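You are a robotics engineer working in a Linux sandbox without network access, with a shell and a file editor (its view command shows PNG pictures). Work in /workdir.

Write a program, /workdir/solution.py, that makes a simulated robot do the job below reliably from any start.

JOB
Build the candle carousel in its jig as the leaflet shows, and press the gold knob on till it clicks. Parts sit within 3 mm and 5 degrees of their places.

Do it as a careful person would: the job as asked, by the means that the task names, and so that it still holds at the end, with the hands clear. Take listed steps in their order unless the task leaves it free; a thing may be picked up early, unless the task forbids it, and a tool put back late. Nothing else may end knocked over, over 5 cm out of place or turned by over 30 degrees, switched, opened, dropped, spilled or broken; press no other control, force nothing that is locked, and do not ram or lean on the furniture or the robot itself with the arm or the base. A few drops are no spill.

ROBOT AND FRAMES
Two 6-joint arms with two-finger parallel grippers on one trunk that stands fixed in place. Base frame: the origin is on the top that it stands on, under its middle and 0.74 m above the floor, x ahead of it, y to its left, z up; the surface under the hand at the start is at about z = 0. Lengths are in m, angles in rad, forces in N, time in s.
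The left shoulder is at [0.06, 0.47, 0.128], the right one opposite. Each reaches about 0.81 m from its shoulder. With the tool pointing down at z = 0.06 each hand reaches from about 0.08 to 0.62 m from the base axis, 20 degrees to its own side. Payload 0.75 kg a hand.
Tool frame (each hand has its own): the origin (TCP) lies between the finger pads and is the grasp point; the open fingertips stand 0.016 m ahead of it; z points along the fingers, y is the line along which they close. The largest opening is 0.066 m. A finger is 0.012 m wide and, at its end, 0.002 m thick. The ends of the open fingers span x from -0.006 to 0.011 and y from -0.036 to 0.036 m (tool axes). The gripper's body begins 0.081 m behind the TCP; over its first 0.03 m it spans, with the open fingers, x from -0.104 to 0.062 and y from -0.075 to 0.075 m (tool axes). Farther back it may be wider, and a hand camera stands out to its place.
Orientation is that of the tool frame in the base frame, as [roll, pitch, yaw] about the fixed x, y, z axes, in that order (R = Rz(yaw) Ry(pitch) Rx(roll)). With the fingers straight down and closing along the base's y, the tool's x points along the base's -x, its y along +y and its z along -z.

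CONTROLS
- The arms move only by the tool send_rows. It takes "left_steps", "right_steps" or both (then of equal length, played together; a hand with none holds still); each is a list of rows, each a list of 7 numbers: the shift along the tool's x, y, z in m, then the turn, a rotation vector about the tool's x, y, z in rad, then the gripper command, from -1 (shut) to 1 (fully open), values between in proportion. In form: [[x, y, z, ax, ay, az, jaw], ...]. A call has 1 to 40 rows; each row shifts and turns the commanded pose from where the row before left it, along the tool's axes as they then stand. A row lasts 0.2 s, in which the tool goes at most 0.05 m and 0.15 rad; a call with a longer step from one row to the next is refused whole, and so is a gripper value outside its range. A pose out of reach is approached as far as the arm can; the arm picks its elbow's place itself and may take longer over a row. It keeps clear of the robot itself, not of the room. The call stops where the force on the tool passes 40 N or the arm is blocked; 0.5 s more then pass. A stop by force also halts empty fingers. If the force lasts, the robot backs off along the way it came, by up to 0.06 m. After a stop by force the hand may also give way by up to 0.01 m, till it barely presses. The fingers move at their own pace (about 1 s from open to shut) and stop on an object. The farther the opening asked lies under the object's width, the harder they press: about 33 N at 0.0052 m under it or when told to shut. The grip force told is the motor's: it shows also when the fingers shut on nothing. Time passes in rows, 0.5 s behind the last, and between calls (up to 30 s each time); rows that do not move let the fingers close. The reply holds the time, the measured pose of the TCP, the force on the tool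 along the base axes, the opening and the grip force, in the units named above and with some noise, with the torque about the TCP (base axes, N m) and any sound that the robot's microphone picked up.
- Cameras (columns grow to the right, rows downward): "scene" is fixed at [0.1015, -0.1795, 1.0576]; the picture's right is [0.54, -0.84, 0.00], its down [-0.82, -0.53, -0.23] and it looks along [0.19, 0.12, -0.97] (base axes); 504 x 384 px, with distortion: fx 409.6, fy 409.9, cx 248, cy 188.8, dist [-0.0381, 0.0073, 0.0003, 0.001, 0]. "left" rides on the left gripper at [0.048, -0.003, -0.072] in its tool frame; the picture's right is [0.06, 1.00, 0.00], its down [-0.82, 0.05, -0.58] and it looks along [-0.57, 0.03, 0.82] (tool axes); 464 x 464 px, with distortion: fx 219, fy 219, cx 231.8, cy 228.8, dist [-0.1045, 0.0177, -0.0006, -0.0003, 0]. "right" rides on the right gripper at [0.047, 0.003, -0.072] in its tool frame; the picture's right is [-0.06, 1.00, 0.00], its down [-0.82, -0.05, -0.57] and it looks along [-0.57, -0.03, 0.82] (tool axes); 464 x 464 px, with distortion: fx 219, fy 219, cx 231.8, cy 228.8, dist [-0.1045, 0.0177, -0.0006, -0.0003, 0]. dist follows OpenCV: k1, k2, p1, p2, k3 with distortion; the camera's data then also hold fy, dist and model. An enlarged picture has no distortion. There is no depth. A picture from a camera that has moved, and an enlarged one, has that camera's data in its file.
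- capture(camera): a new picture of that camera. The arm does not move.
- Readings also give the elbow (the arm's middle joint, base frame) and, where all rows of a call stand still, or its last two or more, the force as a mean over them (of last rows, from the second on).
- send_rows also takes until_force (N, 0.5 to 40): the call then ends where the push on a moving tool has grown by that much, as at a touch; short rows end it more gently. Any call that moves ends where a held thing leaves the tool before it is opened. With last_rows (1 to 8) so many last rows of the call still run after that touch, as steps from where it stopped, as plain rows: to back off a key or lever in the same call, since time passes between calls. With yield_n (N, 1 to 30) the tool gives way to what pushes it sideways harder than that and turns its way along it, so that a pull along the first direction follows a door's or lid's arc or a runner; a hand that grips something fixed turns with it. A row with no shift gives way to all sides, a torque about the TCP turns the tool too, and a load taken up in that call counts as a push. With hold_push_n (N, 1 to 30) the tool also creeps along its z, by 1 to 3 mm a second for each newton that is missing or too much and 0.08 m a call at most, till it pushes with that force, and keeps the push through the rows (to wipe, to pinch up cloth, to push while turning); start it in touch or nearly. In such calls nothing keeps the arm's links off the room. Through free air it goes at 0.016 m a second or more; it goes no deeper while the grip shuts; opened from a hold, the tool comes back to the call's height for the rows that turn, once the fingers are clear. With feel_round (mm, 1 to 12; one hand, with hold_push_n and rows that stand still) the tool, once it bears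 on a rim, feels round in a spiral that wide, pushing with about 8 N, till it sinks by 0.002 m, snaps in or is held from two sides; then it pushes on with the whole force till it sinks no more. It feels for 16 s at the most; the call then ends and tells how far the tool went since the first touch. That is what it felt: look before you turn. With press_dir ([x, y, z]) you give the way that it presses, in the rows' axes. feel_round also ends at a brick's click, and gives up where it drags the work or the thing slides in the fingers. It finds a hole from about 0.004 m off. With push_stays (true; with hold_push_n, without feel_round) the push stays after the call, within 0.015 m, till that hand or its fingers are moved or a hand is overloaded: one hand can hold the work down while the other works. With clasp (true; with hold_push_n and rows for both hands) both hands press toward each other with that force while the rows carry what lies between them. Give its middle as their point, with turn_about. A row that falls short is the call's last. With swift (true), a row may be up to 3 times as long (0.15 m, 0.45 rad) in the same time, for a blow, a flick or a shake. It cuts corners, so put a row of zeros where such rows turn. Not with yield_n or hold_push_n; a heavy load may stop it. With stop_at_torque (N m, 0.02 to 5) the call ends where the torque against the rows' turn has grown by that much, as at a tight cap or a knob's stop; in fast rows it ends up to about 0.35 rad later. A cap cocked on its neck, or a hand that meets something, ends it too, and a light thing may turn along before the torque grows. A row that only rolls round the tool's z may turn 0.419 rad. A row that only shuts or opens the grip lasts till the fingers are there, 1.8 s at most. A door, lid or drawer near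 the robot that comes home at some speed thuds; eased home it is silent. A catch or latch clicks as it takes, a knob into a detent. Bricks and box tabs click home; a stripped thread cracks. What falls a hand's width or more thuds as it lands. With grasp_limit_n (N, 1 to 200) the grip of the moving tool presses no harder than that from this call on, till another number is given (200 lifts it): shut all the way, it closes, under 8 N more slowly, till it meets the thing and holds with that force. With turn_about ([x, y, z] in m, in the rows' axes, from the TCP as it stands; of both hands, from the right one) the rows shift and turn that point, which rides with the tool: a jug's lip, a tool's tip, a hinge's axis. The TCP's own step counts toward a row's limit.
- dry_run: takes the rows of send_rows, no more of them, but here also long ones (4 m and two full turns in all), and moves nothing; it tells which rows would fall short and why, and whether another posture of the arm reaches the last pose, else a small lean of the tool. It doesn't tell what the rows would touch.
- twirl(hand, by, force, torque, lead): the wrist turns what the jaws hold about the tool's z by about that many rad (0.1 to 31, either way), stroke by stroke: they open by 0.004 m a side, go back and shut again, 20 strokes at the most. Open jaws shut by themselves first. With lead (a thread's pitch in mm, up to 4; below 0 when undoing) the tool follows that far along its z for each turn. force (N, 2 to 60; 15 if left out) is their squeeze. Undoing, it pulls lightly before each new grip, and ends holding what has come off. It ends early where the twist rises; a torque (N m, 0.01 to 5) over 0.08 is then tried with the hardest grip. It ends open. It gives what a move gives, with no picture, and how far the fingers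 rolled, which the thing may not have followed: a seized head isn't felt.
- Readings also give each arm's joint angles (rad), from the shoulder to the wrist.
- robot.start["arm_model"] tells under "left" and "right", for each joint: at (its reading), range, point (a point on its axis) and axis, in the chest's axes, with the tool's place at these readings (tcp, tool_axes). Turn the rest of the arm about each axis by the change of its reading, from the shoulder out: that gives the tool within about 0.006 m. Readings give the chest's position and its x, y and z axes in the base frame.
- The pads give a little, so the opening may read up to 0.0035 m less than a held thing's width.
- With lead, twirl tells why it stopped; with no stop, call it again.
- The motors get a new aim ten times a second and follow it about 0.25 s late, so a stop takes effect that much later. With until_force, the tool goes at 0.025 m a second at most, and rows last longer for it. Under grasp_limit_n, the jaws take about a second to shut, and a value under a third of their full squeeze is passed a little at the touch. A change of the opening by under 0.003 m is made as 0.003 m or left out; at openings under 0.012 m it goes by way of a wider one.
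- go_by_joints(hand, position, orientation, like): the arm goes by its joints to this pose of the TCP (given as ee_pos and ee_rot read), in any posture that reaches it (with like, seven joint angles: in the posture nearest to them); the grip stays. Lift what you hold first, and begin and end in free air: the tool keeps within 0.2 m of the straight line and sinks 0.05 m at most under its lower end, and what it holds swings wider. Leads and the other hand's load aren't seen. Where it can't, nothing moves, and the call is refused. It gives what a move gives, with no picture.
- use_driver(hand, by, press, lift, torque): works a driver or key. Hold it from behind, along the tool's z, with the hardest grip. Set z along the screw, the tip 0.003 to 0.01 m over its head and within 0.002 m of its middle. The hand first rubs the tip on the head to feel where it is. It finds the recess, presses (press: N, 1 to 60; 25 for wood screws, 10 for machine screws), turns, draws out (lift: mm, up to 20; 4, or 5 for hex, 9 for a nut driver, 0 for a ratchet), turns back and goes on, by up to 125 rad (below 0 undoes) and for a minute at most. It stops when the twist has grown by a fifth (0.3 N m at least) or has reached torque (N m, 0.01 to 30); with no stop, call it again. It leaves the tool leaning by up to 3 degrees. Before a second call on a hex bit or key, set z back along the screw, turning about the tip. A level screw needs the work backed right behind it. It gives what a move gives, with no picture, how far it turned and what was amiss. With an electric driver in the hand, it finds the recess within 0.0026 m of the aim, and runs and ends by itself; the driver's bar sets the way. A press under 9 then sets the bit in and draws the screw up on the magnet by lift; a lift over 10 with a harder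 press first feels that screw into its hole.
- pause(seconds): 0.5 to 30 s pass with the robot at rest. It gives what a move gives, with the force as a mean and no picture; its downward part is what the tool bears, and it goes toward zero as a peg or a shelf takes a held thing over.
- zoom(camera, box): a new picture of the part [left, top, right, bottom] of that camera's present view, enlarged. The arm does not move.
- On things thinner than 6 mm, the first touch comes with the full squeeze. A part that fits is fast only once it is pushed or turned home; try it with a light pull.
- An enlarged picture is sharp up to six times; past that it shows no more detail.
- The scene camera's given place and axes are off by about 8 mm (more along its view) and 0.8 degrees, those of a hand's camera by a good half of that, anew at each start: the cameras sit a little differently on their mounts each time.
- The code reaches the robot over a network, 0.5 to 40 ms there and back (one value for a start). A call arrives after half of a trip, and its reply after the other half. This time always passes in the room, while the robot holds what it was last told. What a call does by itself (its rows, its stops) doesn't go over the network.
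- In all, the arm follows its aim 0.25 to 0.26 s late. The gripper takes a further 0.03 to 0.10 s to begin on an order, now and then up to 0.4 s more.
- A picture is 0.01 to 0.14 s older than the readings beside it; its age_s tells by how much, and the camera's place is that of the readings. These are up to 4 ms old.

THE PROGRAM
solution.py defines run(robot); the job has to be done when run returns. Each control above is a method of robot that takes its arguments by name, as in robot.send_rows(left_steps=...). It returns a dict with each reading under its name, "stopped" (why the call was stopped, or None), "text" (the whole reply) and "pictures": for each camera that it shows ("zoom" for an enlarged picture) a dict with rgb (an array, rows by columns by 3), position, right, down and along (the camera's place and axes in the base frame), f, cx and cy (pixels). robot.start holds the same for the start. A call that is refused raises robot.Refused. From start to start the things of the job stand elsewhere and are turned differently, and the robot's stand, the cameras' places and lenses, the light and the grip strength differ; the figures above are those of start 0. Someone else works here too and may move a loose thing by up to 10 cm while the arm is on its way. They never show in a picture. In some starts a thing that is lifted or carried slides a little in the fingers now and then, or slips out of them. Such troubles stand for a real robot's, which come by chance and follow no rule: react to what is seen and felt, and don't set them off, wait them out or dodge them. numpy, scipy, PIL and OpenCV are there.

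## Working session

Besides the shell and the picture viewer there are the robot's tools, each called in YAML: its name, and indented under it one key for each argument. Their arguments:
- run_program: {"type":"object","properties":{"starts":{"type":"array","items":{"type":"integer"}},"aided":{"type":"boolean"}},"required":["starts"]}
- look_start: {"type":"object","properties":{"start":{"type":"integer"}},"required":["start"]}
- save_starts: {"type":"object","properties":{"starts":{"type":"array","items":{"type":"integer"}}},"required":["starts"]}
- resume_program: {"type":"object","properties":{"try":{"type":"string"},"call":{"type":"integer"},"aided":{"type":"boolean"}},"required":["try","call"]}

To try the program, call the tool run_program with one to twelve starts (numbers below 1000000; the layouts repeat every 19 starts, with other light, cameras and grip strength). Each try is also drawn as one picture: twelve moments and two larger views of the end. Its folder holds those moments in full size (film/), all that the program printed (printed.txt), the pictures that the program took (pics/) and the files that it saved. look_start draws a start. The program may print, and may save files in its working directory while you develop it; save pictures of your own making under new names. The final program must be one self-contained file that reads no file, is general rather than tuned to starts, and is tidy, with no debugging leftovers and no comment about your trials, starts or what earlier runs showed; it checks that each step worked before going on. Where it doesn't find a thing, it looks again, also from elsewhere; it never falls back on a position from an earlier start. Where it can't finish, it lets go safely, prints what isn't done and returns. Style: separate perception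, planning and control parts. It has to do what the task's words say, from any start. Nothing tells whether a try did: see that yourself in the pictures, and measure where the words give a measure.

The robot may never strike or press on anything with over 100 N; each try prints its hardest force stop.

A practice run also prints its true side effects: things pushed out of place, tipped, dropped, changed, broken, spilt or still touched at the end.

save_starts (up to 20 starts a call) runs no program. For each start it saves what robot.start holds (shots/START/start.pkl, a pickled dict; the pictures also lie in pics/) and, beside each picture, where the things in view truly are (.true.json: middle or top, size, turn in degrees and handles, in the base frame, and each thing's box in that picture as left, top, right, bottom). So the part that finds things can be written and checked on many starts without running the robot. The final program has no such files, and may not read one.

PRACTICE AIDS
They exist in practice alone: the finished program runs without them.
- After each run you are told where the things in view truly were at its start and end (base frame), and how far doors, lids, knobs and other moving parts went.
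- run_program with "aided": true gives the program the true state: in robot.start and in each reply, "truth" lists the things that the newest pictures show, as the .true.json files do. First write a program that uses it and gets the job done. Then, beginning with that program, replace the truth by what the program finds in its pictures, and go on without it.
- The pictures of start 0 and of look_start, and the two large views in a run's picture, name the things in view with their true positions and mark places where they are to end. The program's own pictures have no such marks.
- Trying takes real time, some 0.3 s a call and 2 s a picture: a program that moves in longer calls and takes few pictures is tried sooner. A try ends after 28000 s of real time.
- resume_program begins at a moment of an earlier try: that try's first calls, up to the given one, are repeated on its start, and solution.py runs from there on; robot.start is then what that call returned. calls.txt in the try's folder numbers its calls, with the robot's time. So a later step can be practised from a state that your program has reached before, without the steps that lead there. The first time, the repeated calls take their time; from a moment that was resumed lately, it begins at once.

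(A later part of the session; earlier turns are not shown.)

run_program:
  starts: [104,105,106,107,108,109]

```text
start 104: the program ran to its end; ended at 1317 s after 1063 calls; force stops 0; side effects: none; picture: runs/042_start104/film.png
truly, at the start (base frame, m): spindle turntable middle [0.279, 0.198, 0.089], turned 76.0 degrees; snowman figure middle [0.134, 0.191, 0.028], turned -109.0 degrees; snowman figure middle [0.12, 0.132, 0.028], turned -149.0 degrees; snowman figure middle [0.476, 0.009, 0.028], turned 158.0 degrees; taper candle middle [0.46, -0.122, 0.038], turned -90.0 degrees; taper candle middle [0.46, -0.177, 0.038], turned -90.0 degrees; taper candle middle [0.46, -0.232, 0.038], turned -90.0 degrees; taper candle middle [0.46, -0.287, 0.038], turned -90.0 degrees; turned pillar middle [0.385, 0.243, 0.082], turned -90.0 degrees; turned pillar middle [0.385, 0.177, 0.082], turned -90.0 degrees; bridge bar middle [0.476, 0.391, 0.006], turned -29.0 degrees; fan wheel middle [0.264, -0.221, 0.013], turned 29.0 degrees; spindle knob middle [0.434, 0.155, 0.018], turned 144.0 degrees; carousel base middle [0.33, 0.02, 0.024], turned -90.0 degrees; carousel leaflet middle [0.65, 0.02, 0.133], turned -86.0 degrees; ball knob middle [0.352, 0.485, 0.01], turned 0.0 degrees
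truly, at the end (base frame, m): spindle turntable middle [0.33, 0.02, 0.115], turned -13.0 degrees; snowman figure middle [0.323, -0.01, 0.062], turned -108.0 degrees; snowman figure middle [0.307, 0.041, 0.062], turned 6.0 degrees; snowman figure middle [0.36, 0.029, 0.062], turned 74.0 degrees; taper candle middle [0.392, 0.082, 0.056], turned 45.0 degrees; taper candle middle [0.268, -0.042, 0.056], turned -7.0 degrees; taper candle middle [0.268, 0.082, 0.056], turned -51.0 degrees; taper candle middle [0.392, -0.041, 0.056], turned 66.0 degrees; turned pillar middle [0.33, -0.05, 0.084], turned 45.0 degrees; turned pillar middle [0.33, 0.09, 0.084], turned -106.0 degrees; bridge bar middle [0.33, 0.02, 0.153], turned -90.0 degrees; fan wheel middle [0.33, 0.02, 0.18], turned 19.0 degrees; spindle knob middle [0.33, 0.02, 0.211], turned -135.0 degrees; ball knob middle [0.352, 0.485, 0.01], turned 0.0 degrees; ball knob middle [0.296, 0.485, 0.01], turned 0.0 degrees; ball knob middle [0.408, 0.485, 0.01], turned 0.0 degrees
The carousel is built and its knob pressed on.

start 105: the program ran to its end; ended at 1328 s after 1081 calls; force stops 0; side effects: none; picture: runs/042_start105/film.png
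truly, at the start (base frame, m): spindle turntable middle [0.242, 0.262, 0.089], turned 83.0 degrees; snowman figure middle [0.259, 0.376, 0.028], turned -57.0 degrees; snowman figure middle [0.488, 0.056, 0.028], turned 43.0 degrees; taper candle middle [0.46, -0.122, 0.038], turned -90.0 degrees; taper candle middle [0.46, -0.177, 0.038], turned -90.0 degrees; taper candle middle [0.46, -0.232, 0.038], turned -90.0 degrees; taper candle middle [0.46, -0.287, 0.038], turned -90.0 degrees; turned pillar middle [0.385, 0.243, 0.082], turned -90.0 degrees; turned pillar middle [0.385, 0.177, 0.082], turned -90.0 degrees; bridge bar middle [0.484, 0.36, 0.006], turned 22.0 degrees; fan wheel middle [0.228, -0.219, 0.013], turned -156.0 degrees; spindle knob middle [0.587, -0.213, 0.018], turned -54.0 degrees; carousel base middle [0.33, 0.02, 0.024], turned -90.0 degrees; carousel leaflet middle [0.672, 0.035, 0.133], turned -91.0 degrees; ball knob middle [0.296, 0.485, 0.01], turned 0.0 degrees; ball knob middle [0.352, 0.485, 0.01], turned 0.0 degrees
truly, at the end (base frame, m): spindle turntable middle [0.33, 0.02, 0.115], turned -3.0 degrees; snowman figure middle [0.304, 0.037, 0.062], turned 14.0 degrees; snowman figure middle [0.358, 0.034, 0.062], turned 97.0 degrees; snowman figure middle [0.328, -0.011, 0.062], turned 67.0 degrees; taper candle middle [0.268, -0.042, 0.056], turned -15.0 degrees; taper candle middle [0.268, 0.082, 0.056], turned -60.0 degrees; taper candle middle [0.392, -0.042, 0.056], turned -158.0 degrees; taper candle middle [0.392, 0.082, 0.056], turned -82.0 degrees; turned pillar middle [0.33, 0.09, 0.084], turned -172.0 degrees; turned pillar middle [0.33, -0.05, 0.084], turned -142.0 degrees; bridge bar middle [0.33, 0.02, 0.153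], turned -90.0 degrees; fan wheel middle [0.33, 0.02, 0.18], turned 170.0 degrees; spindle knob middle [0.33, 0.02, 0.211], turned -38.0 degrees; ball knob middle [0.352, 0.485, 0.01], turned 0.0 degrees; ball knob middle [0.296, 0.485, 0.01], turned 0.0 degrees; ball knob middle [0.408, 0.485, 0.01], turned 0.0 degrees
The carousel is built and its knob pressed on.

start 106: the program ran to its end; ended at 1392 s after 1004 calls; force stops 0; side effects: none; picture: runs/042_start106/film.png
truly, at the start (base frame, m): spindle turntable middle [0.252, 0.064, 0.089], turned -67.0 degrees; snowman figure middle [0.053, 0.169, 0.028], turned -94.0 degrees; snowman figure middle [0.254, 0.272, 0.028], turned -9.0 degrees; snowman figure middle [0.467, -0.1, 0.028], turned -96.0 degrees; taper candle middle [0.46, -0.272, 0.038], turned -90.0 degrees; taper candle middle [0.46, -0.327, 0.038], turned -90.0 degrees; taper candle middle [0.46, -0.382, 0.038], turned -90.0 degrees; taper candle middle [0.46, -0.437, 0.038], turned -90.0 degrees; turned pillar middle [0.385, 0.093, 0.082], turned -90.0 degrees; turned pillar middle [0.385, 0.027, 0.082], turned -90.0 degrees; bridge bar middle [0.452, 0.202, 0.006], turned 151.0 degrees; fan wheel middle [0.24, -0.344, 0.013], turned -1.0 degrees; spindle knob middle [0.474, -0.167, 0.018], turned 110.0 degrees; carousel base middle [0.33, -0.13, 0.024], turned -90.0 degrees; ball knob middle [0.352, 0.335, 0.01], turned 0.0 degrees; ball knob middle [0.296, 0.335, 0.01], turned 0.0 degrees
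truly, at the end (base frame, m): spindle turntable middle [0.33, -0.13, 0.115], turned -84.0 degrees; snowman figure middle [0.299, -0.133, 0.062], turned 143.0 degrees; snowman figure middle [0.343, -0.102, 0.062], turned -159.0 degrees; snowman figure middle [0.348, -0.155, 0.062], turned -73.0 degrees; taper candle middle [0.268, -0.068, 0.056], turned -53.0 degrees; taper candle middle [0.392, -0.068, 0.056], turned 142.0 degrees; taper candle middle [0.268, -0.192, 0.056], turned -23.0 degrees; taper candle middle [0.392, -0.192, 0.056], turned 179.0 degrees; turned pillar middle [0.33, -0.06, 0.084], turned -180.0 degrees; turned pillar middle [0.33, -0.2, 0.084], turned 22.0 degrees; bridge bar middle [0.33, -0.13, 0.153], turned -90.0 degrees; fan wheel middle [0.33, -0.13, 0.18], turned -100.0 degrees; spindle knob middle [0.33, -0.13, 0.211], turned 27.0 degrees; square top frame middle [0.3, 0.46, 0.017], turned -90.0 degrees; ball knob middle [0.296, 0.335, 0.01], turned 0.0 degrees; ball knob middle [0.352, 0.335, 0.01], turned 0.0 degrees
The carousel is built and its knob pressed on.

start 107: the program ran to its end; ended at 1250 s after 990 calls; force stops 0; side effects: none; picture: runs/042_start107/film.png
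truly, at the start (base frame, m): spindle turntable middle [0.095, 0.15, 0.089], turned -60.0 degrees; snowman figure middle [0.464, 0.091, 0.028], turned 142.0 degrees; snowman figure middle [0.299, 0.352, 0.028], turned -122.0 degrees; snowman figure middle [0.471, 0.023, 0.028], turned -127.0 degrees; taper candle middle [0.46, -0.172, 0.038], turned -90.0 degrees; taper candle middle [0.46, -0.227, 0.038], turned -90.0 degrees; taper candle middle [0.46, -0.282, 0.038], turned -90.0 degrees; taper candle middle [0.46, -0.337, 0.038], turned -90.0 degrees; turned pillar middle [0.385, 0.193, 0.082], turned -90.0 degrees; turned pillar middle [0.385, 0.127, 0.082], turned -90.0 degrees; bridge bar middle [0.48, 0.211, 0.018], turned -101.0 degrees; fan wheel middle [0.259, -0.298, 0.013], turned -159.0 degrees; spindle knob middle [0.483, -0.076, 0.018], turned -40.0 degrees; carousel base middle [0.33, -0.03, 0.024], turned -90.0 degrees; carousel leaflet middle [0.679, -0.03, 0.133], turned -90.0 degrees; ball knob middle [0.352, 0.435, 0.01], turned 0.0 degrees
truly, at the end (base frame, m): spindle turntable middle [0.33, -0.03, 0.115], turned -143.0 degrees; snowman figure middle [0.317, -0.058, 0.062], turned 154.0 degrees; snowman figure middle [0.311, -0.005, 0.062], turned -25.0 degrees; snowman figure middle [0.361, -0.026, 0.062], turned -53.0 degrees; taper candle middle [0.268, -0.092, 0.056], turned -135.0 degrees; taper candle middle [0.268, 0.032, 0.056], turned 23.0 degrees; taper candle middle [0.392, -0.092, 0.056], turned 75.0 degrees; taper candle middle [0.392, 0.032, 0.056], turned -37.0 degrees; turned pillar middle [0.33, 0.04, 0.084], turned -104.0 degrees; turned pillar middle [0.33, -0.1, 0.084], turned -120.0 degrees; bridge bar middle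 [0.33, -0.03, 0.153], turned 90.0 degrees; fan wheel middle [0.33, -0.03, 0.18], turned -24.0 degrees; spindle knob middle [0.33, -0.03, 0.211], turned -96.0 degrees; ball knob middle [0.352, 0.435, 0.01], turned 0.0 degrees; ball knob middle [0.296, 0.435, 0.01], turned 0.0 degrees; ball knob middle [0.408, 0.435, 0.01], turned 0.0 degrees
The carousel is built and its knob pressed on.

start 108: the program ran to its end; ended at 1276 s after 1025 calls; force stops 0; side effects: none; picture: runs/042_start108/film.png
truly, at the start (base frame, m): spindle turntable middle [0.097, 0.167, 0.089], turned -137.0 degrees; snowman figure middle [0.296, 0.075, 0.028], turned 151.0 degrees; snowman figure middle [0.388, 0.229, 0.028], turned -132.0 degrees; snowman figure middle [0.347, 0.319, 0.028], turned -161.0 degrees; taper candle middle [0.46, -0.222, 0.038], turned -90.0 degrees; taper candle middle [0.46, -0.277, 0.038], turned -90.0 degrees; taper candle middle [0.46, -0.332, 0.038], turned -90.0 degrees; taper candle middle [0.46, -0.387, 0.038], turned -90.0 degrees; turned pillar middle [0.385, 0.143, 0.082], turned -90.0 degrees; turned pillar middle [0.385, 0.077, 0.082], turned -90.0 degrees; bridge bar middle [0.483, 0.161, 0.018], turned 111.0 degrees; fan wheel middle [0.241, -0.351, 0.013], turned 101.0 degrees; spindle knob middle [0.459, -0.099, 0.018], turned -87.0 degrees; carousel base middle [0.33, -0.08, 0.024], turned -90.0 degrees; ball knob middle [0.352, 0.385, 0.01], turned 0.0 degrees; ball knob middle [0.296, 0.385, 0.01], turned 0.0 degrees
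truly, at the end (base frame, m): spindle turntable middle [0.33, -0.08, 0.115], turned -29.0 degrees; snowman figure middle [0.361, -0.079, 0.062], turned -60.0 degrees; snowman figure middle [0.315, -0.107, 0.062], turned -7.0 degrees; snowman figure middle [0.314, -0.053, 0.062], turned -67.0 degrees; taper candle middle [0.392, -0.018, 0.056], turned 113.0 degrees; taper candle middle [0.268, -0.018, 0.056], turned 29.0 degrees; taper candle middle [0.268, -0.142, 0.056], turned -37.0 degrees; taper candle middle [0.392, -0.142, 0.056], turned 89.0 degrees; turned pillar middle [0.33, -0.15, 0.084], turned 0.0 degrees; turned pillar middle [0.33, -0.01, 0.084], turned -149.0 degrees; bridge bar middle [0.33, -0.08, 0.153], turned 90.0 degrees; fan wheel middle [0.33, -0.08, 0.18], turned 6.0 degrees; spindle knob middle [0.33, -0.08, 0.211], turned -5.0 degrees; square top frame middle [0.3, 0.51, 0.017], turned -90.0 degrees; ball knob middle [0.352, 0.385, 0.01], turned 0.0 degrees; ball knob middle [0.296, 0.385, 0.01], turned 0.0 degrees
The carousel is built and its knob pressed on.

start 109: the program ran to its end; ended at 1284 s after 1026 calls; force stops 0; side effects: none; picture: runs/042_start109/film.png
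truly, at the start (base frame, m): spindle turntable middle [0.241, 0.299, 0.089], turned -1.0 degrees; snowman figure middle [0.324, 0.188, 0.028], turned 69.0 degrees; snowman figure middle [0.271, 0.442, 0.028], turned -107.0 degrees; snowman figure middle [0.278, 0.395, 0.028], turned 96.0 degrees; taper candle middle [0.46, -0.122, 0.038], turned -90.0 degrees; taper candle middle [0.46, -0.177, 0.038], turned -90.0 degrees; taper candle middle [0.46, -0.232, 0.038], turned -90.0 degrees; taper candle middle [0.46, -0.287, 0.038], turned -90.0 degrees; turned pillar middle [0.385, 0.243, 0.082], turned -90.0 degrees; turned pillar middle [0.385, 0.177, 0.082], turned -90.0 degrees; bridge bar middle [0.551, 0.269, 0.006], turned -55.0 degrees; fan wheel middle [0.201, -0.211, 0.013], turned 128.0 degrees; spindle knob middle [0.415, -0.155, 0.018], turned -178.0 degrees; carousel base middle [0.33, 0.02, 0.024], turned -90.0 degrees; carousel leaflet middle [0.628, -0.065, 0.133], turned -91.0 degrees; ball knob middle [0.352, 0.485, 0.01], turned 0.0 degrees
truly, at the end (base frame, m): spindle turntable middle [0.33, 0.02, 0.115], turned 62.0 degrees; snowman figure middle [0.358, 0.006, 0.062], turned 140.0 degrees; snowman figure middle [0.329, 0.051, 0.062], turned 79.0 degrees; snowman figure middle [0.304, 0.004, 0.062], turned 56.0 degrees; taper candle middle [0.392, -0.041, 0.056], turned -90.0 degrees; taper candle middle [0.268, -0.041, 0.056], turned -61.0 degrees; taper candle middle [0.269, 0.083, 0.056], turned -111.0 degrees; taper candle middle [0.393, 0.082, 0.056], turned -76.0 degrees; turned pillar middle [0.33, -0.05, 0.084], turned 45.0 degrees; turned pillar middle [0.331, 0.091, 0.084], turned -36.0 degrees; bridge bar middle [0.33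, 0.021, 0.153], turned -90.0 degrees; fan wheel middle [0.33, 0.02, 0.18], turned 22.0 degrees; spindle knob middle [0.33, 0.02, 0.211], turned -118.0 degrees; ball knob middle [0.352, 0.485, 0.01], turned 0.0 degrees; ball knob middle [0.296, 0.485, 0.01], turned 0.0 degrees; ball knob middle [0.408, 0.485, 0.01], turned 0.0 degrees
The carousel is built and its knob pressed on.
```

```bash
cd /workdir; cmp solution.py runs/042_start109/solution.py && cmp solution.py runs/039_start86/solution.py && echo "same file in all 24"; grep -c "open(\|pickle\|truth" solution.py; grep -H Mishap runs/039_*/printed.txt runs/04[0-2]_*/printed.txt | cut -c1-140
```

```text
same file in all 24
0
runs/039_start86/printed.txt:Mishap: no clear way for the left arm.
runs/039_start90/printed.txt:Mishap: the left arm was stopped: stopped in row 6 (left hand): the held thing left the tool; the commanded pos
runs/040_start95/printed.txt:Mishap: the fan can't be made out in the fingers.
runs/040_start95/printed.txt:Mishap: the knob isn't where it was.
runs/040_start96/printed.txt:Mishap: the knob isn't where it was.
runs/041_start98/printed.txt:Mishap: the bar isn't where it was.
```

View /workdir/runs/042_start104/film.png

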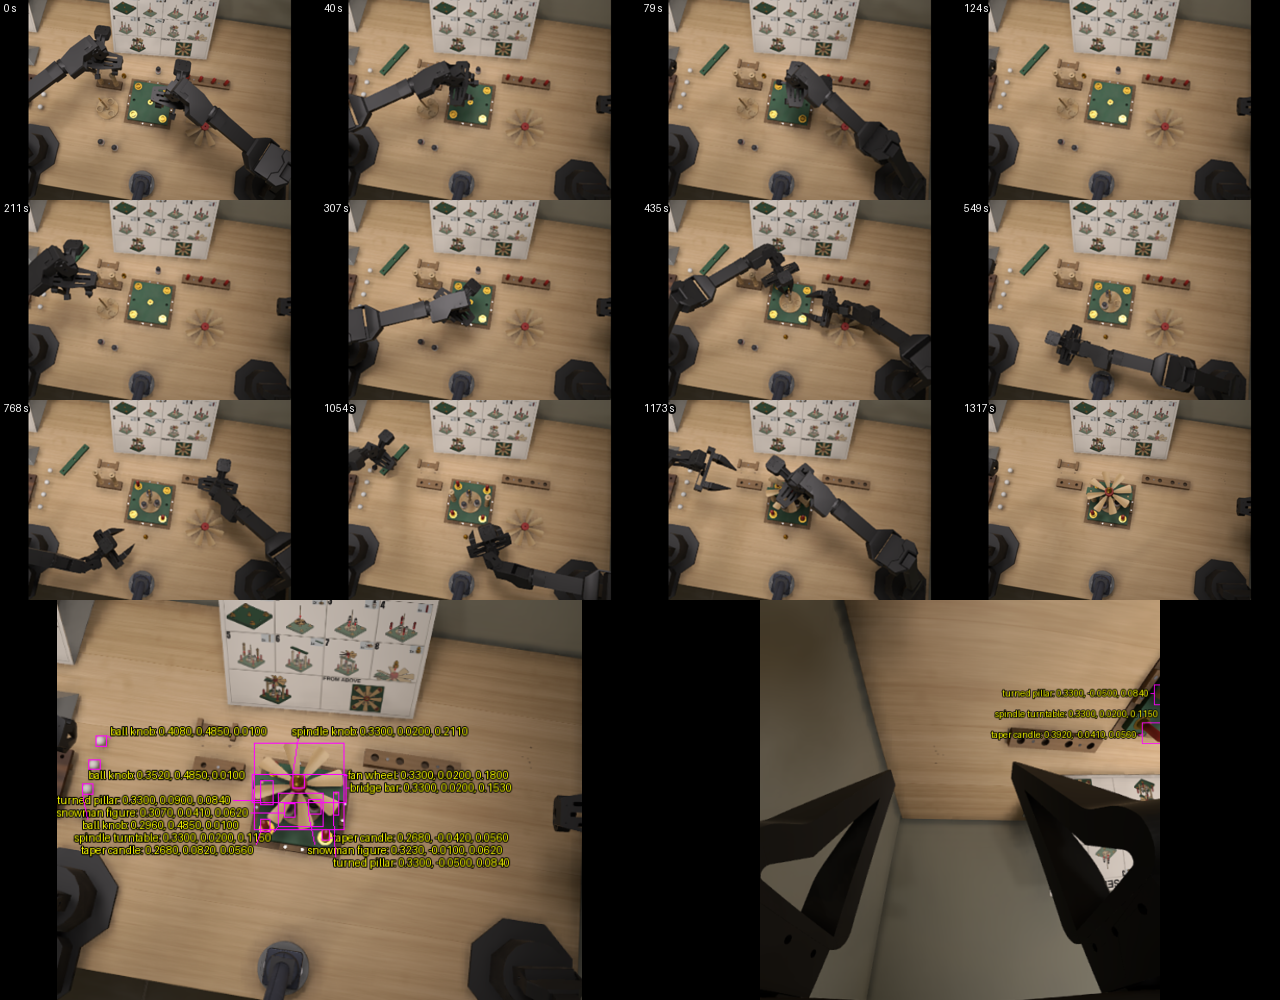

